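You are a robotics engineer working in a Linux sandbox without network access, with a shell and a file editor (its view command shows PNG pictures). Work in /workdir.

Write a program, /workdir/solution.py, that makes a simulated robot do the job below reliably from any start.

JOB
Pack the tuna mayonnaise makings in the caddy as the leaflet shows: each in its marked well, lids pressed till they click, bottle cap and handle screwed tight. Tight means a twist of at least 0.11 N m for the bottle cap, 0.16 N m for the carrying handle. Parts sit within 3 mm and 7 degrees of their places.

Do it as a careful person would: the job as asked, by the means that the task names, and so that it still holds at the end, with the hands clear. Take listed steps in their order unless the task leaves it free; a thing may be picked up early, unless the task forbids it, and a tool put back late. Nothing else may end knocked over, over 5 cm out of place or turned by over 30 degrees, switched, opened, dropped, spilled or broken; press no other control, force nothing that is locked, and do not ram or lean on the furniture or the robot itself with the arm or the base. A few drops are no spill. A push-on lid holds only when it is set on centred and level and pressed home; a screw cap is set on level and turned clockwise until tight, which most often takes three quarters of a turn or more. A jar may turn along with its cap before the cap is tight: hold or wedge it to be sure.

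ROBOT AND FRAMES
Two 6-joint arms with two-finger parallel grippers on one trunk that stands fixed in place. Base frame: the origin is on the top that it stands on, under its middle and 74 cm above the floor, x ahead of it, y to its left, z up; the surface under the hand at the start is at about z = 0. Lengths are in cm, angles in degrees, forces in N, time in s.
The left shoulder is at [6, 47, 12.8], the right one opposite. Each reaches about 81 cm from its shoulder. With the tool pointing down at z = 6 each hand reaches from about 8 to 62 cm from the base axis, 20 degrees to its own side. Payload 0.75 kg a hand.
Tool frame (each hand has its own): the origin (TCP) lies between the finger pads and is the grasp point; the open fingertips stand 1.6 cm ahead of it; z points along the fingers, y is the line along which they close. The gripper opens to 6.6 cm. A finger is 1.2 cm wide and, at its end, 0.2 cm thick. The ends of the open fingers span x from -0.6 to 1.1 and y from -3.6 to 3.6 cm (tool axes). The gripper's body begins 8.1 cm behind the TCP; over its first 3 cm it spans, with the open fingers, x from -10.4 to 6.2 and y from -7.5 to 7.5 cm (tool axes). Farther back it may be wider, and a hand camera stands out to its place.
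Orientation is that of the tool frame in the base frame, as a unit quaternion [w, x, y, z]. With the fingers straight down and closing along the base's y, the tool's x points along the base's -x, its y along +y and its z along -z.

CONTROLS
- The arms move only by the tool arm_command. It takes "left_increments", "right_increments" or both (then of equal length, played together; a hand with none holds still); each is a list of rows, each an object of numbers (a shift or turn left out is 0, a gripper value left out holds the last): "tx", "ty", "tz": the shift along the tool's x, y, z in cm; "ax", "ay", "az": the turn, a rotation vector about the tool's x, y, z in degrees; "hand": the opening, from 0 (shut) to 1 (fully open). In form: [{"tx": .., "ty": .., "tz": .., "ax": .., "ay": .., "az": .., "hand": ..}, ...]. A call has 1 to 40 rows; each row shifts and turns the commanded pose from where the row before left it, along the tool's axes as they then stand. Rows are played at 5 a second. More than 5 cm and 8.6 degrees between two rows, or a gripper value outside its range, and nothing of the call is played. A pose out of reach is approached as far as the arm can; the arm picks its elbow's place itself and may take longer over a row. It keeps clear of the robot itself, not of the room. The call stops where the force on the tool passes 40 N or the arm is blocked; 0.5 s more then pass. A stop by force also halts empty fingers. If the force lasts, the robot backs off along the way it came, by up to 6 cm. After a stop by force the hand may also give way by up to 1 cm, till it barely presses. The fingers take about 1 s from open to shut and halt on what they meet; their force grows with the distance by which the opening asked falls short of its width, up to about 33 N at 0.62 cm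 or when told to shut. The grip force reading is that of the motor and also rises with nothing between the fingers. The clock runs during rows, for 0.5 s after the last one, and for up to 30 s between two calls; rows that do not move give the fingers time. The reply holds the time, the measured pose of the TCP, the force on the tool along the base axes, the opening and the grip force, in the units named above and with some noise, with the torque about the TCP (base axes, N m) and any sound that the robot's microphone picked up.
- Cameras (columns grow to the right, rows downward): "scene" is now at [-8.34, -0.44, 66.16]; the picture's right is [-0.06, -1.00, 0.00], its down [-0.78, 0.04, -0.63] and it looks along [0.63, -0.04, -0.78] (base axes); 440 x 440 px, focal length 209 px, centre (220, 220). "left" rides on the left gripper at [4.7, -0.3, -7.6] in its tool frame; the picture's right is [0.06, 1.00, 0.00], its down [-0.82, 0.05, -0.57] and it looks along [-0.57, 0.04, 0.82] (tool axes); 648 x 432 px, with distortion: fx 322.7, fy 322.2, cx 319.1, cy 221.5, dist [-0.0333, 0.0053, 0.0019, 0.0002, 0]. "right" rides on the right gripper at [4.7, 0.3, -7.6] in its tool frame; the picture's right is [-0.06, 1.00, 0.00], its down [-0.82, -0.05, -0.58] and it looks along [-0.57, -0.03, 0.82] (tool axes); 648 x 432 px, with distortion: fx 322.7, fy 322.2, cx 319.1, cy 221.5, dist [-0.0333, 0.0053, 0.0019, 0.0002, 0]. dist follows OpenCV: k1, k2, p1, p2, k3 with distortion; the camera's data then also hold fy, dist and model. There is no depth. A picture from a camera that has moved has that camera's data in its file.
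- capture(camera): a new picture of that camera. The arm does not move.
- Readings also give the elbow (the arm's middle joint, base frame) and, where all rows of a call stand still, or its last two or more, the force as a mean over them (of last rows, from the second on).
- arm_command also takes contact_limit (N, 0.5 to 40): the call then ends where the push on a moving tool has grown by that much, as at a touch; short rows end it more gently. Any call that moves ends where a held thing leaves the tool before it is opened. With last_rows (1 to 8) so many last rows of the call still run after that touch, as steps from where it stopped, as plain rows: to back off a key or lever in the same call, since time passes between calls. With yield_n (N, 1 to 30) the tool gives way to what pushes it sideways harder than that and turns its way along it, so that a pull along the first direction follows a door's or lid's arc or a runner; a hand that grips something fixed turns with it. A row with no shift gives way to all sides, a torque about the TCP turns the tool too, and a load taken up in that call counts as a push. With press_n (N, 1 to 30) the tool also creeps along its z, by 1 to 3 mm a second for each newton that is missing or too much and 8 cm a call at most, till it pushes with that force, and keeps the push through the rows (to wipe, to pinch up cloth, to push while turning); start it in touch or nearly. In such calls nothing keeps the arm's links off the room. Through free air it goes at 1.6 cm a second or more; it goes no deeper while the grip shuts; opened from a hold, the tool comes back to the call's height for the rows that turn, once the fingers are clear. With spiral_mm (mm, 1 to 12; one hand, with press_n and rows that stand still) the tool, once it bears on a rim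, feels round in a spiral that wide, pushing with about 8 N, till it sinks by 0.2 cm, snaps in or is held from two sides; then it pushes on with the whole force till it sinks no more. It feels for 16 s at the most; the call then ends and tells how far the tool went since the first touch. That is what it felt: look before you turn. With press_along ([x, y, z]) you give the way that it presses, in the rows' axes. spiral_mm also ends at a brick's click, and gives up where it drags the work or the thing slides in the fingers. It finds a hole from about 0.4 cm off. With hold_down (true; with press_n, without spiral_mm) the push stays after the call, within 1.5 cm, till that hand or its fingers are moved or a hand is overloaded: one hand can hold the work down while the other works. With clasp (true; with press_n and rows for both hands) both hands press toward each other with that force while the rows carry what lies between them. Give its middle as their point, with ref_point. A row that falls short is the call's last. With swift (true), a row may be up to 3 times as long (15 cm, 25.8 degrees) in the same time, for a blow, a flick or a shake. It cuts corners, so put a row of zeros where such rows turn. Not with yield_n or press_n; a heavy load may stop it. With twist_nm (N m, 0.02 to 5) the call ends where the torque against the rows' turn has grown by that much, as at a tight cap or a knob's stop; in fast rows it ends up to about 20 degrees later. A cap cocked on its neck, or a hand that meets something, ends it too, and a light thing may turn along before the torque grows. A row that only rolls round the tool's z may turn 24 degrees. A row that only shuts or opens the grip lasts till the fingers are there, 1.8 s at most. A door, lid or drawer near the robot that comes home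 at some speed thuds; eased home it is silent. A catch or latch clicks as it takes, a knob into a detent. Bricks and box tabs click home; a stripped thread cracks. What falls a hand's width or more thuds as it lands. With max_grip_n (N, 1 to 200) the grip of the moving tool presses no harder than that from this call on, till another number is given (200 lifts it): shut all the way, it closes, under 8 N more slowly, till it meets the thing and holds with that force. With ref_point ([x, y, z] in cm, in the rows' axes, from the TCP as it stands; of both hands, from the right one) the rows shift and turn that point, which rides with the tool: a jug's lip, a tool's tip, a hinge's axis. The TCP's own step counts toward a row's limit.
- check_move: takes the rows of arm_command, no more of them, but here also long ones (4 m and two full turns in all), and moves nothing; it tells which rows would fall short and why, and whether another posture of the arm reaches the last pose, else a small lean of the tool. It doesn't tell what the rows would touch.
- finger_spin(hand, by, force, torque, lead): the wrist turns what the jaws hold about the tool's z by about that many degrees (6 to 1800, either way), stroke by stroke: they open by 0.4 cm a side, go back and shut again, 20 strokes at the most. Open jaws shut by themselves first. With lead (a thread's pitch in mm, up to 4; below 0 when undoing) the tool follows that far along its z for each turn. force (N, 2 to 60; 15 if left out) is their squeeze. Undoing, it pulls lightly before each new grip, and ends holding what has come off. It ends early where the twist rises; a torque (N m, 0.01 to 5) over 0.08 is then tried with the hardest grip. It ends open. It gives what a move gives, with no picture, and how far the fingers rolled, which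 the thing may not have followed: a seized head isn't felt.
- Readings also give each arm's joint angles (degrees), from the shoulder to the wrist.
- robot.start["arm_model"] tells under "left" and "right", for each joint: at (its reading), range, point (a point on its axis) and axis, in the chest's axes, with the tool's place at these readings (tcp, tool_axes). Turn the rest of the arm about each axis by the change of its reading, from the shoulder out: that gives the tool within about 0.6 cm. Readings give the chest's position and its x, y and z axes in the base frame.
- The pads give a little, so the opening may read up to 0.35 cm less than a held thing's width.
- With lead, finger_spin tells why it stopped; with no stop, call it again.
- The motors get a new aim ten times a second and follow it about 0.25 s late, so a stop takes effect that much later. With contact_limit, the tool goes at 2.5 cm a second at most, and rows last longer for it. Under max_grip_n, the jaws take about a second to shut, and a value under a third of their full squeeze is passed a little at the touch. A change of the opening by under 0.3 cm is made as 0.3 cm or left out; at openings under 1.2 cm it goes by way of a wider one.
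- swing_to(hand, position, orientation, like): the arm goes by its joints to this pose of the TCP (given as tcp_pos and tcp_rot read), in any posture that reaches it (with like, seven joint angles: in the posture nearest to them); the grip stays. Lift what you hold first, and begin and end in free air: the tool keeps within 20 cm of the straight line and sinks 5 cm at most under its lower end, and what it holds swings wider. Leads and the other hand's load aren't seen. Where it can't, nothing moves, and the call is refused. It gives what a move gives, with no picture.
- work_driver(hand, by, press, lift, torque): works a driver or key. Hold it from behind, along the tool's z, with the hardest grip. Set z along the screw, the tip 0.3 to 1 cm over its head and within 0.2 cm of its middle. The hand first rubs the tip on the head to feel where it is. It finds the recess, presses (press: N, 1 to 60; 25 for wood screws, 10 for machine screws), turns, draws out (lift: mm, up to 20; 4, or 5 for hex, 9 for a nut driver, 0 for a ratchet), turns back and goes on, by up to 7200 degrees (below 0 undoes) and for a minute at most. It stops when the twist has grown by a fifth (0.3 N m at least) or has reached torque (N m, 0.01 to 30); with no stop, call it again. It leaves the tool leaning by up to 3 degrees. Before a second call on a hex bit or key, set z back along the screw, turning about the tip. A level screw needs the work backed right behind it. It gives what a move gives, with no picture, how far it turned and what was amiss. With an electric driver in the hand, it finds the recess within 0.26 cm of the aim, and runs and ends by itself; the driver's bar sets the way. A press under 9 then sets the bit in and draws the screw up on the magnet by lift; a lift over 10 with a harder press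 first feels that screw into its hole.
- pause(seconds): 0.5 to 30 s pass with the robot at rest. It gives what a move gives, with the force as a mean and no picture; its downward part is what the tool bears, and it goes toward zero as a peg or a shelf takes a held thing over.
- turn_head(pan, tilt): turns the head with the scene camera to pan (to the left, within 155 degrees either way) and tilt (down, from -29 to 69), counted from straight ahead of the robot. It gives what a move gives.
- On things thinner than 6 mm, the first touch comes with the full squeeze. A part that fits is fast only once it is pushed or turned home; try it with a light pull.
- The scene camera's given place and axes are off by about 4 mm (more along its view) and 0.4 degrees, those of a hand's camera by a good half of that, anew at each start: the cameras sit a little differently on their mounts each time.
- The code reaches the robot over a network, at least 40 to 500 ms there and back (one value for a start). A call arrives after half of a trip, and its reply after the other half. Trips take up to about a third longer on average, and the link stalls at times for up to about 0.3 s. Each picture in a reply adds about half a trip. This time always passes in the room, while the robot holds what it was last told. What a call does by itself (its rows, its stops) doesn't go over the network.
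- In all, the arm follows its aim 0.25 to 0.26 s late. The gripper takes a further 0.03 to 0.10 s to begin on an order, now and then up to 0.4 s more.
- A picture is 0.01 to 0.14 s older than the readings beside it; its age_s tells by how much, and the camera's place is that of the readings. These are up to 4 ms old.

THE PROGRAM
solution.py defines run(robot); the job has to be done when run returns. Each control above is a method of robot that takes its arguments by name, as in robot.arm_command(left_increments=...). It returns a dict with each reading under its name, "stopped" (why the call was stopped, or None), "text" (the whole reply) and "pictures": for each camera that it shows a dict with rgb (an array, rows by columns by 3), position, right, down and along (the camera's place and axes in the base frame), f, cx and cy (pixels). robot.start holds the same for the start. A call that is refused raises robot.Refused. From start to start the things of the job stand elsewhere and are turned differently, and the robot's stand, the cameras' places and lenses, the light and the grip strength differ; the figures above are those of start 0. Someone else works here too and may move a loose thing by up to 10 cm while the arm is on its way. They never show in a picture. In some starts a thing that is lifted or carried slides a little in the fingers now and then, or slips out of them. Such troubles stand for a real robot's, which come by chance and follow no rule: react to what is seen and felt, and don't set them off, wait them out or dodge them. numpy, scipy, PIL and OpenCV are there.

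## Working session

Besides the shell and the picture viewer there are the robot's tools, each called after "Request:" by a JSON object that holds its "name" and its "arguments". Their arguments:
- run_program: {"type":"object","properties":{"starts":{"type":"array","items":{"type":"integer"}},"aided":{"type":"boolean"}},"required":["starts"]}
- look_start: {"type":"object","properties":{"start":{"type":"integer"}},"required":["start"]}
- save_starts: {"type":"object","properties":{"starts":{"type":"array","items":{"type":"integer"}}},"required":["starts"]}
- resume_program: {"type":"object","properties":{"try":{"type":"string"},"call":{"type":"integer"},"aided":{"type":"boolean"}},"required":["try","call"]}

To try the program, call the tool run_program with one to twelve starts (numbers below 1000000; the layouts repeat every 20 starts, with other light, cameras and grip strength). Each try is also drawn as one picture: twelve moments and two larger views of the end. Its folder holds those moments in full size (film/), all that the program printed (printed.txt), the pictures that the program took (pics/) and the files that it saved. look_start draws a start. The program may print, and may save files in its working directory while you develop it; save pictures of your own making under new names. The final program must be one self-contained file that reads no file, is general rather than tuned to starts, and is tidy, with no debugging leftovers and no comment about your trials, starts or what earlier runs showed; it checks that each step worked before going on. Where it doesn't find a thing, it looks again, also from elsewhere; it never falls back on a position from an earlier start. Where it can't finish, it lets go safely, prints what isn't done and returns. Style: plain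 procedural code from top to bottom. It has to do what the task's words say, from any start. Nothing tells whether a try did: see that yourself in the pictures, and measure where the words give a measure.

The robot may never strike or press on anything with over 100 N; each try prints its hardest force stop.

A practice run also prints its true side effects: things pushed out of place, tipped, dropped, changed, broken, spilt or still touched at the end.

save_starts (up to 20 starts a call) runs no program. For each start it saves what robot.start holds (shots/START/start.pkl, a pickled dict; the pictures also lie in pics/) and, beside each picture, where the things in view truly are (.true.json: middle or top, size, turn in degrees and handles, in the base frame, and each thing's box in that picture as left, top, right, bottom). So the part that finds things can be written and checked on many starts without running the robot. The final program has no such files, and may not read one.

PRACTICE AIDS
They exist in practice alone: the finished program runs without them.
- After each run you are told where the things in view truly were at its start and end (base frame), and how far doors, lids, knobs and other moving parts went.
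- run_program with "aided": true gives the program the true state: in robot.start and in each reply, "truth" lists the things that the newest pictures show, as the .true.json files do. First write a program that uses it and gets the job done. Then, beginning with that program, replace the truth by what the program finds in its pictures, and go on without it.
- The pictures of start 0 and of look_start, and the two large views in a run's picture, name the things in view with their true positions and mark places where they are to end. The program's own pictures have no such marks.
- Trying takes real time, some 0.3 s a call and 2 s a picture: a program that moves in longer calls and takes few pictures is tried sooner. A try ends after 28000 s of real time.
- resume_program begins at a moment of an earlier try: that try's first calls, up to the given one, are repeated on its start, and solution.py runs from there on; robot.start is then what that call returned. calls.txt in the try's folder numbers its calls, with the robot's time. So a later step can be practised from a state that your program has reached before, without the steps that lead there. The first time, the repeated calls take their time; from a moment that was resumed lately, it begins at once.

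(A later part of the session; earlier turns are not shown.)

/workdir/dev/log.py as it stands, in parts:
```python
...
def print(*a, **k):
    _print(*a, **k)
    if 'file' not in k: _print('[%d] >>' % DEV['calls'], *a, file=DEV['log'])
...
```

Request:
{"name": "run_program", "arguments": {"starts": [164,165,166,167,168,169,170,171,172,173,174,175]}}

```text
start 164: the program ran to its end; ended at 1224 s after 561 calls; force stops 0; side effects: none; picture: runs/043_start164/film.png
truly, at the start (base frame, cm): red tomato pot middle [28.2, 17.8, 3.6], turned 96.0 degrees; yellow tuna pot middle [26.2, -23.8, 3.6], turned 162.0 degrees; green cucumber pot middle [31.7, 31.4, 3.6], turned 141.0 degrees; purple olive pot middle [26.6, -33.7, 3.6], turned -5.0 degrees; blue mayonnaise pot middle [35.5, 18.0, 3.6], turned -170.0 degrees; lemon juice bottle middle [46.9, 28.9, 5.5], turned 71.0 degrees; pot lid middle [39.9, -39.9, 1.8], turned 122.0 degrees; pot lid middle [49.5, -34.7, 1.8], turned -110.0 degrees; pot lid middle [40.0, 25.0, 1.8], turned -90.0 degrees; pot lid middle [56.0, 24.6, 0.6], turned 104.0 degrees; pot lid middle [48.7, -20.6, 1.8], turned -77.0 degrees; bottle cap middle [37.8, -24.3, 2.1], turned -174.0 degrees; carrying handle middle [46.4, -0.4, 2.5], turned 112.0 degrees; wooden caddy middle [31.7, -3.0, 3.4], turned -90.0 degrees; makings board middle [36.0, -3.0, 1.4], turned -90.0 degrees; caddy leaflet middle [63.0, -3.0, 13.3], turned -90.0 degrees
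truly, at the end (base frame, cm): red tomato pot middle [27.6, 5.3, 4.8], turned 89.0 degrees; yellow tuna pot middle [27.5, -3.0, 4.8], turned 171.0 degrees; green cucumber pot middle [27.5, -11.5, 4.8], turned 101.0 degrees; purple olive pot middle [37.7, 5.4, 4.8], turned -105.0 degrees; blue mayonnaise pot middle [37.8, -3.1, 4.8], turned 167.0 degrees; lemon juice bottle middle [37.6, -11.6, 6.7], turned -93.0 degrees; pot lid middle [27.5, -11.5, 7.0], turned 172.0 degrees; pot lid middle [27.6, 5.3, 7.0], turned -51.0 degrees; pot lid middle [37.7, 5.4, 7.0], turned -18.0 degrees; pot lid middle [27.5, -3.0, 7.0], turned 122.0 degrees; pot lid middle [37.8, -3.1, 7.0], turned -58.0 degrees; bottle cap middle [37.6, -11.6, 10.5], turned -169.0 degrees; carrying handle middle [32.6, -7.4, 10.9], turned 59.0 degrees; small orange t-shirt middle [17.2, 71.8, 3.2], its own corners (two of the hem, then the upper outer ends) [[25.1, 72.3, 0.1], [17.9, 71.5, 0.1], [12.3, 81.7, 0.1], [22.7, 64.1, 0.1]], the middle of its top edge [8.8, 74.1, 0.5], 20% lying open; wooden caddy middle [31.7, -3.1, 3.4], turned -90.0 degrees
The caddy is packed.

start 165: the program ran to its end; ended at 1006 s after 538 calls; force stops 0; side effects: none; picture: runs/043_start165/film.png
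truly, at the start (base frame, cm): red tomato pot middle [29.7, 17.1, 3.6], turned -33.0 degrees; yellow tuna pot middle [22.8, -25.5, 3.6], turned 25.0 degrees; green cucumber pot middle [31.3, 29.9, 3.6], turned -15.0 degrees; purple olive pot middle [27.7, -33.5, 3.6], turned 47.0 degrees; blue mayonnaise pot middle [46.8, -10.2, 3.6], turned 122.0 degrees; lemon juice bottle middle [47.5, 20.0, 5.5], turned -90.0 degrees; pot lid middle [50.5, -33.8, 1.8], turned -174.0 degrees; pot lid middle [40.0, -27.0, 1.8], turned 114.0 degrees; pot lid middle [40.0, 20.0, 1.8], turned -90.0 degrees; pot lid middle [55.2, 20.2, 0.6], turned -42.0 degrees; pot lid middle [30.6, -44.4, 1.8], turned -52.0 degrees; bottle cap middle [49.5, -20.2, 2.1], turned -41.0 degrees; carrying handle middle [46.5, 4.5, 2.5], turned -78.0 degrees; wooden caddy middle [31.8, -8.0, 3.4], turned -90.0 degrees; makings board middle [36.0, -8.0, 1.4], turned -90.0 degrees; caddy leaflet middle [63.0, -8.0, 13.3], turned -90.0 degrees
truly, at the end (base frame, cm): red tomato pot middle [27.6, 0.4, 4.8], turned -54.0 degrees; yellow tuna pot middle [27.5, -8.1, 4.8], turned 44.0 degrees; green cucumber pot middle [27.5, -16.6, 4.8], turned 75.0 degrees; purple olive pot middle [37.8, 0.4, 4.8], turned 78.0 degrees; blue mayonnaise pot middle [37.8, -8.1, 4.8], turned 132.0 degrees; lemon juice bottle middle [37.7, -16.6, 6.7], turned 89.0 degrees; pot lid middle [27.6, 0.4, 7.0], turned -75.0 degrees; pot lid middle [27.5, -16.6, 7.0], turned 114.0 degrees; pot lid middle [37.8, 0.4, 7.0], turned -130.0 degrees; pot lid middle [27.5, -8.1, 7.0], turned 19.0 degrees; pot lid middle [37.8, -8.1, 7.0], turned -11.0 degrees; bottle cap middle [37.7, -16.6, 10.5], turned -51.0 degrees; carrying handle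 middle [32.6, -12.4, 10.9], turned 33.0 degrees; small orange t-shirt middle [17.2, 66.8, 3.2], its own corners (two of the hem, then the upper outer ends) [[25.1, 67.3, 0.1], [17.9, 66.5, 0.1], [12.2, 76.7, 0.1], [22.7, 59.1, 0.1]], the middle of its top edge [8.8, 69.1, 0.5], 20% lying open; wooden caddy middle [31.8, -8.1, 3.4], turned -90.0 degrees; makings board middle [36.0, -8.0, 1.4], turned -90.0 degrees
Setback: the tuna is not where it was.
The caddy is packed.

start 166: the program ran to its end; ended at 1011 s after 530 calls; force stops 0; side effects: none; picture: runs/043_start166/film.png
truly, at the start (base frame, cm): red tomato pot middle [31.6, 18.2, 3.6], turned 84.0 degrees; yellow tuna pot middle [24.5, -31.3, 3.6], turned -71.0 degrees; green cucumber pot middle [45.2, 34.2, 3.6], turned -39.0 degrees; purple olive pot middle [36.8, -39.9, 3.6], turned -44.0 degrees; blue mayonnaise pot middle [33.1, 30.8, 3.6], turned -84.0 degrees; lemon juice bottle middle [49.1, 2.2, 5.5], turned -88.0 degrees; pot lid middle [48.6, -39.3, 1.8], turned 131.0 degrees; pot lid middle [28.0, -22.6, 1.8], turned 120.0 degrees; pot lid middle [40.0, 25.0, 1.8], turned -90.0 degrees; pot lid middle [55.9, 27.5, 0.6], turned -32.0 degrees; pot lid middle [45.4, -30.1, 1.8], turned -63.0 degrees; bottle cap middle [35.8, -29.2, 2.1], turned 169.0 degrees; carrying handle middle [45.3, -7.9, 2.5], turned -110.0 degrees; wooden caddy middle [31.7, -3.0, 3.4], turned -90.0 degrees; makings board middle [36.0, -3.0, 1.4], turned -90.0 degrees; caddy leaflet middle [63.0, -3.0, 13.3], turned -90.0 degrees
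truly, at the end (base frame, cm): red tomato pot middle [27.7, 5.5, 4.8], turned 71.0 degrees; yellow tuna pot middle [27.7, -3.0, 4.8], turned -52.0 degrees; green cucumber pot middle [27.8, -11.5, 4.8], turned -90.0 degrees; purple olive pot middle [37.8, 5.5, 4.8], turned 4.0 degrees; blue mayonnaise pot middle [38.0, -3.0, 4.8], turned -116.0 degrees; lemon juice bottle middle [38.0, -11.5, 6.7], turned -90.0 degrees; pot lid middle [27.7, -3.0, 7.0], turned -178.0 degrees; pot lid middle [27.8, -11.5, 7.0], turned 130.0 degrees; pot lid middle [37.8, 5.5, 7.0], turned -108.0 degrees; pot lid middle [27.7, 5.5, 7.0], turned -72.0 degrees; pot lid middle [38.0, -3.0, 7.0], turned -33.0 degrees; bottle cap middle [38.0, -11.5, 10.5], turned -168.0 degrees; carrying handle middle [32.8, -7.3, 10.9], turned 105.0 degrees; small orange t-shirt middle [17.2, 71.8, 3.2], its own corners (two of the hem, then the upper outer ends) [[25.1, 72.3, 0.1], [17.9, 71.5, 0.1], [12.3, 81.7, 0.1], [22.7, 64.1, 0.1]], the middle of its top edge [8.8, 74.1, 0.5], 20% lying open; wooden caddy middle [32.0, -3.1, 3.4], turned -90.0 degrees
The caddy is packed.

start 167: the program ran to its end; ended at 1259 s after 556 calls; force stops 0; side effects: none; picture: runs/043_start167/film.png
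truly, at the start (base frame, cm): red tomato pot middle [32.0, 16.0, 3.6], turned -90.0 degrees; yellow tuna pot middle [26.0, -22.0, 3.6], turned 18.0 degrees; green cucumber pot middle [28.3, 24.1, 3.6], turned 87.0 degrees; purple olive pot middle [42.6, -38.7, 3.6], turned 95.0 degrees; blue mayonnaise pot middle [37.2, 25.5, 3.6], turned -86.0 degrees; lemon juice bottle middle [54.6, 26.6, 4.3], turned 123.0 degrees; pot lid middle [23.5, -31.7, 1.8], turned 100.0 degrees; pot lid middle [51.3, -33.2, 1.7], turned -157.0 degrees; pot lid middle [45.2, 27.7, 1.8], turned -133.0 degrees; pot lid middle [47.7, -3.0, 1.8], turned -114.0 degrees; pot lid middle [36.6, -26.4, 1.8], turned -116.0 degrees; bottle cap middle [30.0, -32.1, 2.1], turned 3.0 degrees; carrying handle middle [47.1, -11.8, 2.5], turned 50.0 degrees; wooden caddy middle [31.8, -3.0, 3.4], turned -90.0 degrees; makings board middle [36.0, -3.0, 1.4], turned -90.0 degrees; caddy leaflet middle [63.2, -3.6, 13.3], turned -90.0 degrees
truly, at the end (base frame, cm): red tomato pot middle [27.5, 5.4, 4.8], turned -100.0 degrees; yellow tuna pot middle [27.5, -3.1, 4.8], turned 28.0 degrees; green cucumber pot middle [27.4, -11.5, 4.8], turned 67.0 degrees; purple olive pot middle [37.7, 5.4, 4.8], turned 143.0 degrees; blue mayonnaise pot middle [37.7, -3.0, 4.8], turned -117.0 degrees; lemon juice bottle middle [37.7, -11.6, 6.7], turned 87.0 degrees; pot lid middle [37.7, -3.0, 7.0], turned 109.0 degrees; pot lid middle [27.5, 5.4, 7.0], turned -99.0 degrees; pot lid middle [37.7, 5.4, 7.0], turned -154.0 degrees; pot lid middle [27.5, -3.1, 7.0], turned -84.0 degrees; pot lid middle [27.4, -11.5, 7.0], turned -86.0 degrees; bottle cap middle [37.7, -11.6, 10.5], turned 25.0 degrees; carrying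 handle middle [32.6, -7.3, 10.9], turned 63.0 degrees; small orange t-shirt middle [17.2, 71.8, 3.2], its own corners (two of the hem, then the upper outer ends) [[25.1, 72.3, 0.1], [17.9, 71.5, 0.1], [12.2, 81.7, 0.1], [22.6, 64.1, 0.1]], the middle of its top edge [8.8, 74.1, 0.5], 20% lying open
Setback: the lid 1 is not where it was.
The caddy is packed.

start 168: the program ran to its end; ended at 1022 s after 538 calls; force stops 0; side effects: none; picture: runs/043_start168/film.png
truly, at the start (base frame, cm): red tomato pot middle [32.1, 31.4, 3.6], turned -178.0 degrees; yellow tuna pot middle [28.8, -24.5, 3.6], turned -123.0 degrees; green cucumber pot middle [29.6, 15.4, 3.6], turned -44.0 degrees; purple olive pot middle [23.7, -33.4, 3.6], turned 130.0 degrees; blue mayonnaise pot middle [48.0, 26.7, 3.6], turned 127.0 degrees; lemon juice bottle middle [39.6, 27.0, 5.5], turned -59.0 degrees; pot lid middle [40.0, -22.0, 1.8], turned -90.0 degrees; pot lid middle [38.9, -34.0, 1.8], turned 29.0 degrees; pot lid middle [47.1, 8.3, 1.8], turned 16.0 degrees; pot lid middle [44.3, 18.9, 1.8], turned 173.0 degrees; pot lid middle [47.8, -22.0, 1.8], turned -90.0 degrees; bottle cap middle [50.3, -33.1, 2.1], turned 88.0 degrees; carrying handle middle [48.4, -6.2, 2.4], turned 22.0 degrees; wooden caddy middle [31.7, -3.0, 3.4], turned -90.0 degrees; makings board middle [36.0, -3.0, 1.4], turned -90.0 degrees; caddy leaflet middle [63.0, -3.0, 13.3], turned -90.0 degrees
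truly, at the end (base frame, cm): red tomato pot middle [27.5, 5.4, 4.8], turned 151.0 degrees; yellow tuna pot middle [27.4, -3.1, 4.8], turned -104.0 degrees; green cucumber pot middle [27.4, -11.6, 4.8], turned -63.0 degrees; purple olive pot middle [37.7, 5.5, 4.8], turned -80.0 degrees; blue mayonnaise pot middle [37.7, -3.1, 4.8], turned 96.0 degrees; lemon juice bottle middle [37.7, -11.6, 6.7], turned -3.0 degrees; pot lid middle [27.4, -3.1, 7.0], turned -83.0 degrees; pot lid middle [37.7, -3.1, 7.0], turned 61.0 degrees; pot lid middle [27.5, 5.4, 7.0], turned -25.0 degrees; pot lid middle [37.7, 5.5, 7.0], turned 143.0 degrees; pot lid middle [27.4, -11.6, 7.0], turned -63.0 degrees; bottle cap middle [37.7, -11.6, 10.5], turned 120.0 degrees; carrying handle middle [32.6, -7.3, 10.9], turned 58.0 degrees; small orange t-shirt middle [17.2, 71.8, 3.2], its own corners (two of the hem, then the upper outer ends) [[25.1, 72.3, 0.1], [17.9, 71.5, 0.1], [12.3, 81.7, 0.1], [22.7, 64.1, 0.1]], the middle of its top edge [8.8, 74.1, 0.5], 20% lying open; wooden caddy middle [31.7, -3.1, 3.4], turned -90.0 degrees
The caddy is packed.

start 169: the program ran to its end; ended at 1022 s after 554 calls; force stops 0; side effects: none; picture: runs/043_start169/film.png
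truly, at the start (base frame, cm): red tomato pot middle [49.8, 33.2, 3.6], turned 71.0 degrees; yellow tuna pot middle [35.0, -33.1, 3.6], turned -78.0 degrees; green cucumber pot middle [37.4, 34.1, 3.6], turned 130.0 degrees; purple olive pot middle [22.2, -28.1, 3.6], turned -46.0 degrees; blue mayonnaise pot middle [33.9, 14.5, 3.6], turned -105.0 degrees; lemon juice bottle middle [47.6, 17.7, 5.5], turned 31.0 degrees; pot lid middle [45.3, -32.7, 1.8], turned 174.0 degrees; pot lid middle [25.0, -37.7, 1.8], turned 170.0 degrees; pot lid middle [47.6, -0.2, 1.8], turned 164.0 degrees; pot lid middle [48.6, 10.5, 1.8], turned -178.0 degrees; pot lid middle [47.8, -22.0, 1.8], turned -90.0 degrees; bottle cap middle [47.4, -39.2, 2.1], turned -3.0 degrees; carrying handle middle [48.6, -9.3, 2.4], turned -76.0 degrees; wooden caddy middle [31.7, -3.0, 3.4], turned -90.0 degrees; makings board middle [36.0, -3.0, 1.4], turned -90.0 degrees; caddy leaflet middle [63.0, -3.0, 13.3], turned -90.0 degrees
truly, at the end (base frame, cm): red tomato pot middle [27.5, 5.3, 4.8], turned 30.0 degrees; yellow tuna pot middle [27.4, -3.2, 4.8], turned -49.0 degrees; green cucumber pot middle [27.4, -11.7, 4.8], turned 80.0 degrees; purple olive pot middle [37.9, 5.2, 4.8], turned -166.0 degrees; blue mayonnaise pot middle [37.7, -3.3, 4.8], turned -116.0 degrees; lemon juice bottle middle [37.6, -11.7, 6.7], turned -3.0 degrees; pot lid middle [27.4, -11.7, 7.0], turned -177.0 degrees; pot lid middle [37.7, -3.3, 7.0], turned -169.0 degrees; pot lid middle [27.4, -3.2, 7.0], turned 173.0 degrees; pot lid middle [37.9, 5.2, 7.0], turned -177.0 degrees; pot lid middle [27.5, 5.3, 7.0], turned -40.0 degrees; bottle cap middle [37.6, -11.7, 10.5], turned 36.0 degrees; carrying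 handle middle [32.5, -7.4, 10.9], turned 57.0 degrees; small orange t-shirt middle [17.2, 71.8, 3.2], its own corners (two of the hem, then the upper outer ends) [[25.1, 72.3, 0.1], [17.9, 71.5, 0.1], [12.3, 81.7, 0.1], [22.7, 64.1, 0.1]], the middle of its top edge [8.8, 74.1, 0.5], 20% lying open
The caddy is packed.

start 170: the program ran to its end; ended at 1080 s after 546 calls; force stops 0; side effects: none; picture: runs/043_start170/film.png
truly, at the start (base frame, cm): red tomato pot middle [30.0, 15.8, 3.6], turned 93.0 degrees; yellow tuna pot middle [47.4, -16.3, 3.6], turned 179.0 degrees; green cucumber pot middle [32.0, 25.0, 3.6], turned -90.0 degrees; purple olive pot middle [50.2, -37.2, 3.6], turned 73.0 degrees; blue mayonnaise pot middle [41.4, 18.0, 3.6], turned 20.0 degrees; lemon juice bottle middle [54.0, 28.5, 4.3], turned 64.0 degrees; pot lid middle [24.9, -21.6, 1.8], turned -165.0 degrees; pot lid middle [23.7, -36.0, 1.8], turned 163.0 degrees; pot lid middle [45.8, 31.7, 1.8], turned -115.0 degrees; pot lid middle [47.3, 7.3, 1.8], turned -153.0 degrees; pot lid middle [37.2, -40.2, 1.8], turned 144.0 degrees; bottle cap middle [39.6, -30.6, 2.1], turned 59.0 degrees; carrying handle middle [48.2, 15.3, 2.5], turned 115.0 degrees; wooden caddy middle [31.8, -3.0, 3.4], turned -90.0 degrees; makings board middle [36.0, -3.0, 1.4], turned -90.0 degrees; caddy leaflet middle [63.0, -3.0, 13.3], turned -90.0 degrees
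truly, at the end (base frame, cm): red tomato pot middle [27.7, 5.5, 4.8], turned 83.0 degrees; yellow tuna pot middle [27.7, -3.1, 4.8], turned -164.0 degrees; green cucumber pot middle [27.6, -11.5, 4.8], turned -120.0 degrees; purple olive pot middle [37.9, 5.4, 4.8], turned 124.0 degrees; blue mayonnaise pot middle [37.9, -3.2, 4.8], turned 1.0 degrees; lemon juice bottle middle [37.8, -11.6, 6.7], turned -93.0 degrees; pot lid middle [27.6, -11.5, 7.0], turned -165.0 degrees; pot lid middle [37.9, -3.2, 7.0], turned -179.0 degrees; pot lid middle [37.9, 5.4, 7.0], turned -135.0 degrees; pot lid middle [27.7, -3.1, 7.0], turned 104.0 degrees; pot lid middle [27.7, 5.5, 7.0], turned 138.0 degrees; bottle cap middle [37.8, -11.6, 10.5], turned 76.0 degrees; carrying handle middle [32.7, -7.4, 10.9], turned 111.0 degrees; small orange t-shirt middle [17.2, 71.8, 3.2], its own corners (two of the hem, then the upper outer ends) [[25.1, 72.3, 0.1], [17.9, 71.5, 0.1], [12.2, 81.7, 0.1], [22.6, 64.1, 0.1]], the middle of its top edge [8.8, 74.1, 0.5], 20% lying open; wooden caddy middle [31.9, -3.1, 3.4], turned -90.0 degrees
Setback: the lid 1 is not where it was.
The caddy is packed.

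start 171: the program ran to its end; ended at 1238 s after 579 calls; force stops 0; side effects: none; picture: runs/043_start171/film.png
truly, at the start (base frame, cm): red tomato pot middle [32.0, 16.0, 3.6], turned -90.0 degrees; yellow tuna pot middle [26.8, -20.0, 3.6], turned -81.0 degrees; green cucumber pot middle [34.3, 34.0, 3.6], turned -21.0 degrees; purple olive pot middle [33.1, -29.8, 3.6], turned 34.0 degrees; blue mayonnaise pot middle [55.0, 25.9, 2.4], turned 110.0 degrees; lemon juice bottle middle [48.0, 28.5, 5.5], turned 82.0 degrees; pot lid middle [43.7, -23.8, 1.8], turned -157.0 degrees; pot lid middle [36.8, -38.1, 1.8], turned 88.0 degrees; pot lid middle [33.3, 23.3, 1.8], turned -177.0 degrees; pot lid middle [45.8, 14.2, 1.8], turned -93.0 degrees; pot lid middle [24.2, -37.3, 1.8], turned 107.0 degrees; bottle cap middle [43.0, -41.0, 2.1], turned 93.0 degrees; carrying handle middle [46.0, 2.6, 2.5], turned -87.0 degrees; wooden caddy middle [31.7, -3.0, 3.4], turned -90.0 degrees; makings board middle [36.0, -3.0, 1.4], turned -90.0 degrees; caddy leaflet middle [63.0, -3.0, 13.3], turned -90.0 degrees
truly, at the end (base frame, cm): red tomato pot middle [27.5, 5.5, 4.8], turned -89.0 degrees; yellow tuna pot middle [27.4, -3.1, 4.8], turned -82.0 degrees; green cucumber pot middle [27.5, -11.6, 4.8], turned -70.0 degrees; purple olive pot middle [37.8, 5.3, 4.8], turned 62.0 degrees; blue mayonnaise pot middle [37.7, -3.2, 4.8], turned 40.0 degrees; lemon juice bottle middle [37.7, -11.6, 6.7], turned -93.0 degrees; pot lid middle [27.5, -11.6, 7.0], turned -128.0 degrees; pot lid middle [37.7, -3.2, 7.0], turned 118.0 degrees; pot lid middle [37.8, 5.3, 7.0], turned 172.0 degrees; pot lid middle [27.5, 5.5, 7.0], turned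 -72.0 degrees; pot lid middle [27.4, -3.1, 7.0], turned 148.0 degrees; bottle cap middle [37.7, -11.6, 10.5], turned 131.0 degrees; carrying handle middle [32.6, -7.3, 10.9], turned 61.0 degrees; small orange t-shirt middle [17.2, 71.8, 3.2], its own corners (two of the hem, then the upper outer ends) [[25.1, 72.3, 0.1], [17.9, 71.5, 0.1], [12.3, 81.7, 0.1], [22.7, 64.1, 0.1]], the middle of its top edge [8.8, 74.1, 0.5], 20% lying open
Setback: the tomato is not where it was.
Setback: the right hand has no room at the handle.
The caddy is packed.

start 172: the program ran to its end; ended at 1127 s after 554 calls; force stops 0; side effects: none; picture: runs/043_start172/film.png
truly, at the start (base frame, cm): red tomato pot middle [32.0, 16.0, 3.6], turned -90.0 degrees; yellow tuna pot middle [40.2, -22.3, 3.6], turned 23.0 degrees; green cucumber pot middle [32.7, 29.1, 3.6], turned -176.0 degrees; purple olive pot middle [29.3, -27.3, 3.6], turned -58.0 degrees; blue mayonnaise pot middle [40.0, 16.0, 3.6], turned -90.0 degrees; lemon juice bottle middle [44.4, 32.2, 5.5], turned 131.0 degrees; pot lid middle [51.4, -34.2, 1.7], turned -4.0 degrees; pot lid middle [28.0, -35.8, 1.8], turned 96.0 degrees; pot lid middle [52.5, 31.5, 1.4], turned 99.0 degrees; pot lid middle [48.2, 3.6, 1.8], turned 66.0 degrees; pot lid middle [48.3, -19.5, 1.8], turned -175.0 degrees; bottle cap middle [42.7, -40.8, 2.1], turned 162.0 degrees; carrying handle middle [47.7, -5.0, 2.4], turned -116.0 degrees; wooden caddy middle [31.8, -3.0, 3.4], turned -90.0 degrees; makings board middle [36.0, -3.0, 1.4], turned -90.0 degrees; caddy leaflet middle [63.0, -3.0, 13.3], turned -90.0 degrees
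truly, at the end (base frame, cm): red tomato pot middle [27.5, 5.4, 4.8], turned -100.0 degrees; yellow tuna pot middle [27.6, -3.0, 4.8], turned 44.0 degrees; green cucumber pot middle [27.5, -11.5, 4.8], turned 144.0 degrees; purple olive pot middle [37.7, 5.6, 4.8], turned -38.0 degrees; blue mayonnaise pot middle [37.7, -3.1, 4.8], turned -109.0 degrees; lemon juice bottle middle [37.8, -11.5, 6.7], turned 178.0 degrees; pot lid middle [27.5, 5.4, 7.0], turned 58.0 degrees; pot lid middle [37.7, -3.1, 7.0], turned 115.0 degrees; pot lid middle [37.7, 5.6, 7.0], turned 70.0 degrees; pot lid middle [27.6, -3.0, 7.0], turned 46.0 degrees; pot lid middle [27.5, -11.5, 7.0], turned -147.0 degrees; bottle cap middle [37.8, -11.5, 10.5], turned -160.0 degrees; carrying handle middle [32.7, -7.3, 10.9], turned 21.0 degrees; small orange t-shirt middle [17.2, 71.8, 3.2], its own corners (two of the hem, then the upper outer ends) [[25.1, 72.3, 0.1], [17.9, 71.5, 0.1], [12.2, 81.7, 0.1], [22.6, 64.1, 0.1]], the middle of its top edge [8.8, 74.1, 0.5], 20% lying open
The caddy is packed.

start 173: the program ran to its end; ended at 1279 s after 637 calls; force stops 0; side effects: none; picture: runs/043_start173/film.png
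truly, at the start (base frame, cm): red tomato pot middle [28.8, 15.5, 3.6], turned 72.0 degrees; yellow tuna pot middle [22.8, -32.5, 3.6], turned -70.0 degrees; green cucumber pot middle [48.2, 34.1, 3.6], turned -37.0 degrees; purple olive pot middle [22.5, -24.3, 3.6], turned 32.0 degrees; blue mayonnaise pot middle [45.6, 4.5, 3.6], turned 6.0 degrees; lemon juice bottle middle [39.5, 20.4, 5.5], turned -110.0 degrees; pot lid middle [33.9, -23.5, 1.8], turned -165.0 degrees; pot lid middle [48.6, -35.8, 1.8], turned -109.0 degrees; pot lid middle [55.6, 25.9, 0.6], turned 100.0 degrees; pot lid middle [46.8, 24.8, 1.8], turned 89.0 degrees; pot lid middle [47.7, -19.3, 1.8], turned 105.0 degrees; bottle cap middle [33.1, -37.8, 2.1], turned -53.0 degrees; carrying handle middle [47.8, -6.9, 2.5], turned -63.0 degrees; wooden caddy middle [31.7, -3.0, 3.4], turned -90.0 degrees; makings board middle [36.0, -3.0, 1.4], turned -90.0 degrees; caddy leaflet middle [63.0, -3.0, 13.3], turned -90.0 degrees
truly, at the end (base frame, cm): red tomato pot middle [27.5, 5.5, 4.8], turned 59.0 degrees; yellow tuna pot middle [27.4, -2.9, 4.8], turned -45.0 degrees; green cucumber pot middle [27.5, -11.5, 4.8], turned -87.0 degrees; purple olive pot middle [37.7, 5.4, 4.8], turned 48.0 degrees; blue mayonnaise pot middle [37.7, -3.0, 4.8], turned -27.0 degrees; lemon juice bottle middle [37.6, -11.6, 6.7], turned 87.0 degrees; pot lid middle [27.5, -11.5, 7.0], turned -146.0 degrees; pot lid middle [27.5, 5.5, 7.0], turned 87.0 degrees; pot lid middle [27.4, -2.9, 7.0], turned 51.0 degrees; pot lid middle [37.7, 5.4, 7.0], turned 38.0 degrees; pot lid middle [37.7, -3.0, 7.0], turned 139.0 degrees; bottle cap middle [37.6, -11.6, 10.5], turned -25.0 degrees; carrying handle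 middle [32.5, -7.3, 10.9], turned 101.0 degrees; small orange t-shirt middle [17.2, 71.8, 3.2], its own corners (two of the hem, then the upper outer ends) [[25.1, 72.3, 0.1], [17.9, 71.5, 0.1], [12.3, 81.7, 0.1], [22.7, 64.1, 0.1]], the middle of its top edge [8.8, 74.1, 0.5], 20% lying open; wooden caddy middle [31.7, -3.0, 3.4], turned -90.0 degrees
Setback: the lid 3 does not slip over the tomato pot.
Setback: the lid 3 does not slip over the tomato pot.
The caddy is packed.

start 174: the program ran to its end; ended at 1293 s after 604 calls; force stops 0; side effects: none; picture: runs/043_start174/film.png
truly, at the start (base frame, cm): red tomato pot middle [28.7, 20.8, 3.6], turned 151.0 degrees; yellow tuna pot middle [23.0, -27.6, 3.6], turned 14.0 degrees; green cucumber pot middle [33.8, 32.5, 3.6], turned 27.0 degrees; purple olive pot middle [44.4, -39.9, 3.6], turned -105.0 degrees; blue mayonnaise pot middle [40.3, 17.5, 3.6], turned 138.0 degrees; lemon juice bottle middle [57.7, 28.2, 2.1], turned 94.0 degrees; pot lid middle [50.8, -30.1, 1.8], turned -20.0 degrees; pot lid middle [31.5, -20.8, 1.8], turned -19.0 degrees; pot lid middle [40.0, 25.0, 1.8], turned -90.0 degrees; pot lid middle [46.1, -5.2, 1.8], turned 170.0 degrees; pot lid middle [47.8, -22.0, 1.8], turned -90.0 degrees; bottle cap middle [35.6, -35.4, 2.1], turned 120.0 degrees; carrying handle middle [48.8, 7.1, 2.5], turned 18.0 degrees; wooden caddy middle [31.7, -3.0, 3.4], turned -90.0 degrees; makings board middle [36.0, -3.0, 1.4], turned -90.0 degrees; caddy leaflet middle [63.0, -3.0, 13.3], turned -90.0 degrees
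truly, at the end (base frame, cm): red tomato pot middle [27.6, 5.2, 4.8], turned 145.0 degrees; yellow tuna pot middle [27.7, -3.3, 4.8], turned 25.0 degrees; green cucumber pot middle [27.8, -11.8, 4.8], turned -14.0 degrees; purple olive pot middle [37.8, 5.3, 4.8], turned -53.0 degrees; blue mayonnaise pot middle [37.9, -3.2, 4.8], turned 113.0 degrees; lemon juice bottle middle [38.0, -11.7, 6.7], turned 89.0 degrees; pot lid middle [27.8, -11.8, 7.0], turned 41.0 degrees; pot lid middle [27.6, 5.2, 7.0], turned -18.0 degrees; pot lid middle [37.8, 5.3, 7.0], turned -110.0 degrees; pot lid middle [27.7, -3.3, 7.0], turned 71.0 degrees; pot lid middle [37.9, -3.2, 7.0], turned -85.0 degrees; bottle cap middle [38.0, -11.7, 10.5], turned 150.0 degrees; carrying handle middle [32.8, -7.5, 10.9], turned 34.0 degrees; small orange t-shirt middle [17.2, 71.8, 3.2], its own corners (two of the hem, then the upper outer ends) [[25.1, 72.3, 0.1], [17.9, 71.5, 0.1], [12.3, 81.7, 0.1], [22.7, 64.1, 0.1]], the middle of its top edge [8.8, 74.1, 0.5], 20% lying open
Setback: the right hand was stopped in row 20 (right hand): the held thing left the tool; the commanded pose is now the measured one.
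The caddy is packed.

start 175: the program ran to its end; ended at 1064 s after 516 calls; force stops 0; side effects: none; picture: runs/043_start175/film.png
truly, at the start (base frame, cm): red tomato pot middle [37.0, 34.9, 3.6], turned 6.0 degrees; yellow tuna pot middle [24.0, -30.4, 3.6], turned -172.0 degrees; green cucumber pot middle [31.8, 18.4, 3.6], turned -73.0 degrees; purple olive pot middle [26.7, -21.4, 3.6], turned -132.0 degrees; blue mayonnaise pot middle [47.3, 2.2, 3.6], turned 74.0 degrees; lemon juice bottle middle [50.1, 31.8, 5.5], turned -139.0 degrees; pot lid middle [35.5, -21.2, 1.8], turned 124.0 degrees; pot lid middle [30.0, -40.7, 1.8], turned -63.0 degrees; pot lid middle [40.0, 25.0, 1.8], turned -90.0 degrees; pot lid middle [43.8, 15.1, 1.8], turned 159.0 degrees; pot lid middle [48.1, -24.6, 1.8], turned 56.0 degrees; bottle cap middle [31.9, -31.8, 2.1], turned 95.0 degrees; carrying handle middle [47.2, -10.0, 7.7], turned -90.0 degrees; wooden caddy middle [31.8, -3.0, 3.4], turned -90.0 degrees; makings board middle [36.0, -3.0, 1.4], turned -90.0 degrees; caddy leaflet middle [63.0, -3.0, 13.3], turned -90.0 degrees
truly, at the end (base frame, cm): red tomato pot middle [27.6, 5.4, 4.8], turned -33.0 degrees; yellow tuna pot middle [27.6, -3.0, 4.8], turned -152.0 degrees; green cucumber pot middle [27.7, -11.5, 4.8], turned -92.0 degrees; purple olive pot middle [37.8, 5.4, 4.8], turned -121.0 degrees; blue mayonnaise pot middle [37.9, -3.0, 4.8], turned 65.0 degrees; lemon juice bottle middle [37.9, -11.5, 6.7], turned -92.0 degrees; pot lid middle [27.7, -11.5, 7.0], turned 115.0 degrees; pot lid middle [37.9, -3.0, 7.0], turned -21.0 degrees; pot lid middle [37.8, 5.4, 7.0], turned -60.0 degrees; pot lid middle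 [27.6, 5.4, 7.0], turned 170.0 degrees; pot lid middle [27.6, -3.0, 7.0], turned 86.0 degrees; bottle cap middle [37.9, -11.5, 10.5], turned 115.0 degrees; carrying handle middle [32.7, -7.3, 10.9], turned -63.0 degrees; small orange t-shirt middle [17.2, 71.8, 3.2], its own corners (two of the hem, then the upper outer ends) [[25.1, 72.3, 0.1], [17.9, 71.5, 0.1], [12.2, 81.7, 0.1], [22.6, 64.1, 0.1]], the middle of its top edge [8.8, 74.1, 0.5], 20% lying open
The caddy is packed.
```

```bash
cd /workdir && cmp solution.py clean_042.py.txt && echo same && wc -l solution.py && python -c "import ast;ast.parse(open('solution.py').read());print('parses')" && grep -nE "open\(|truth|imwrite|\.save\(|pickle|np\.load" solution.py; ls runs/043_start175 runs/042_start163
```

```text
same
1985 solution.py
parses
runs/042_start163:
calls.txt
film.png
printed.txt
solution.py

runs/043_start175:
calls.txt
film
film.png
pics
printed.txt
solution.py
```

View /workdir/runs/043_start175/film.png

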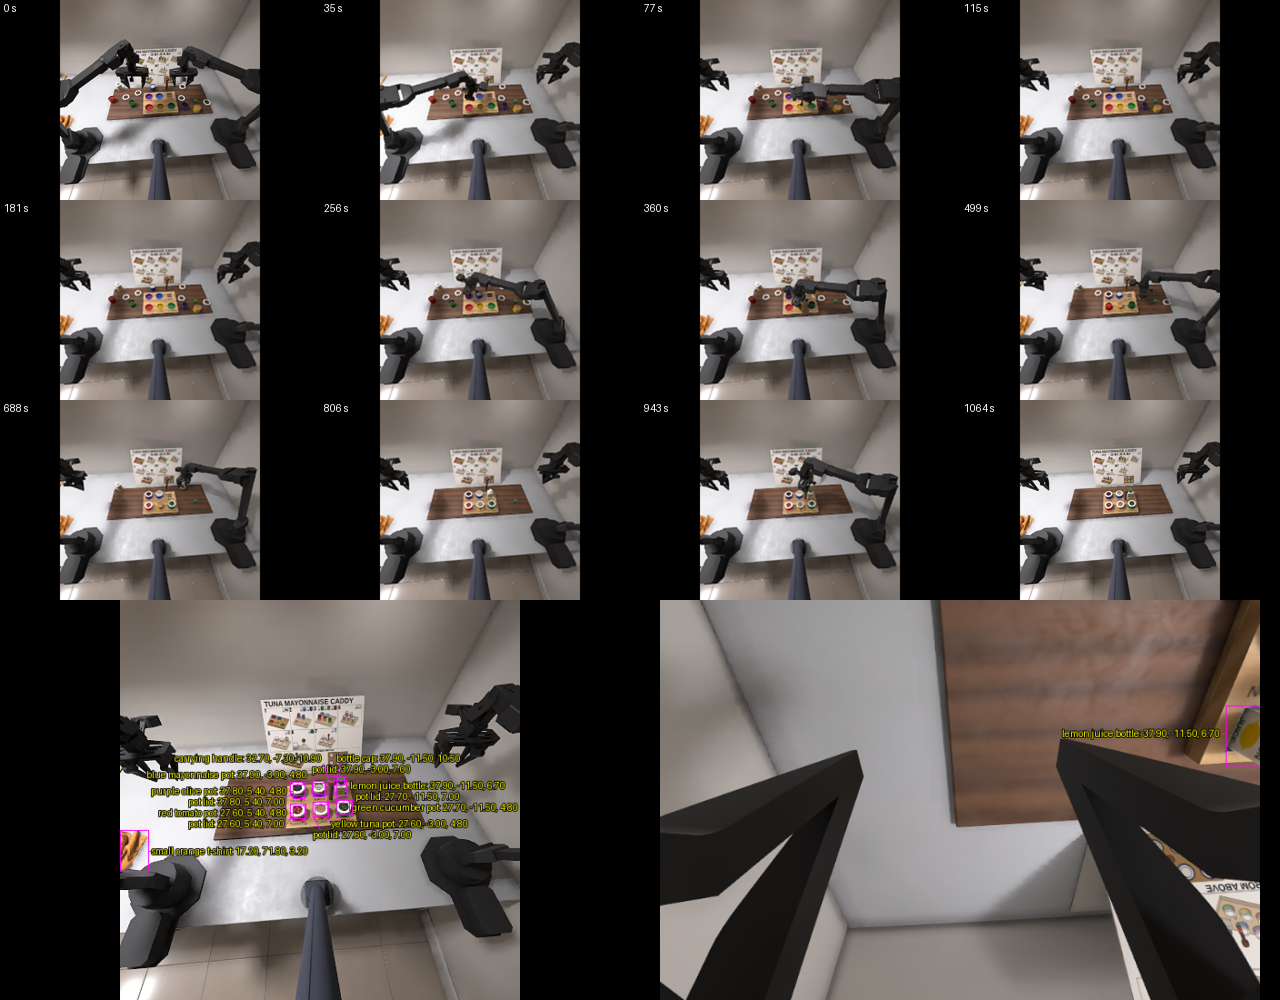

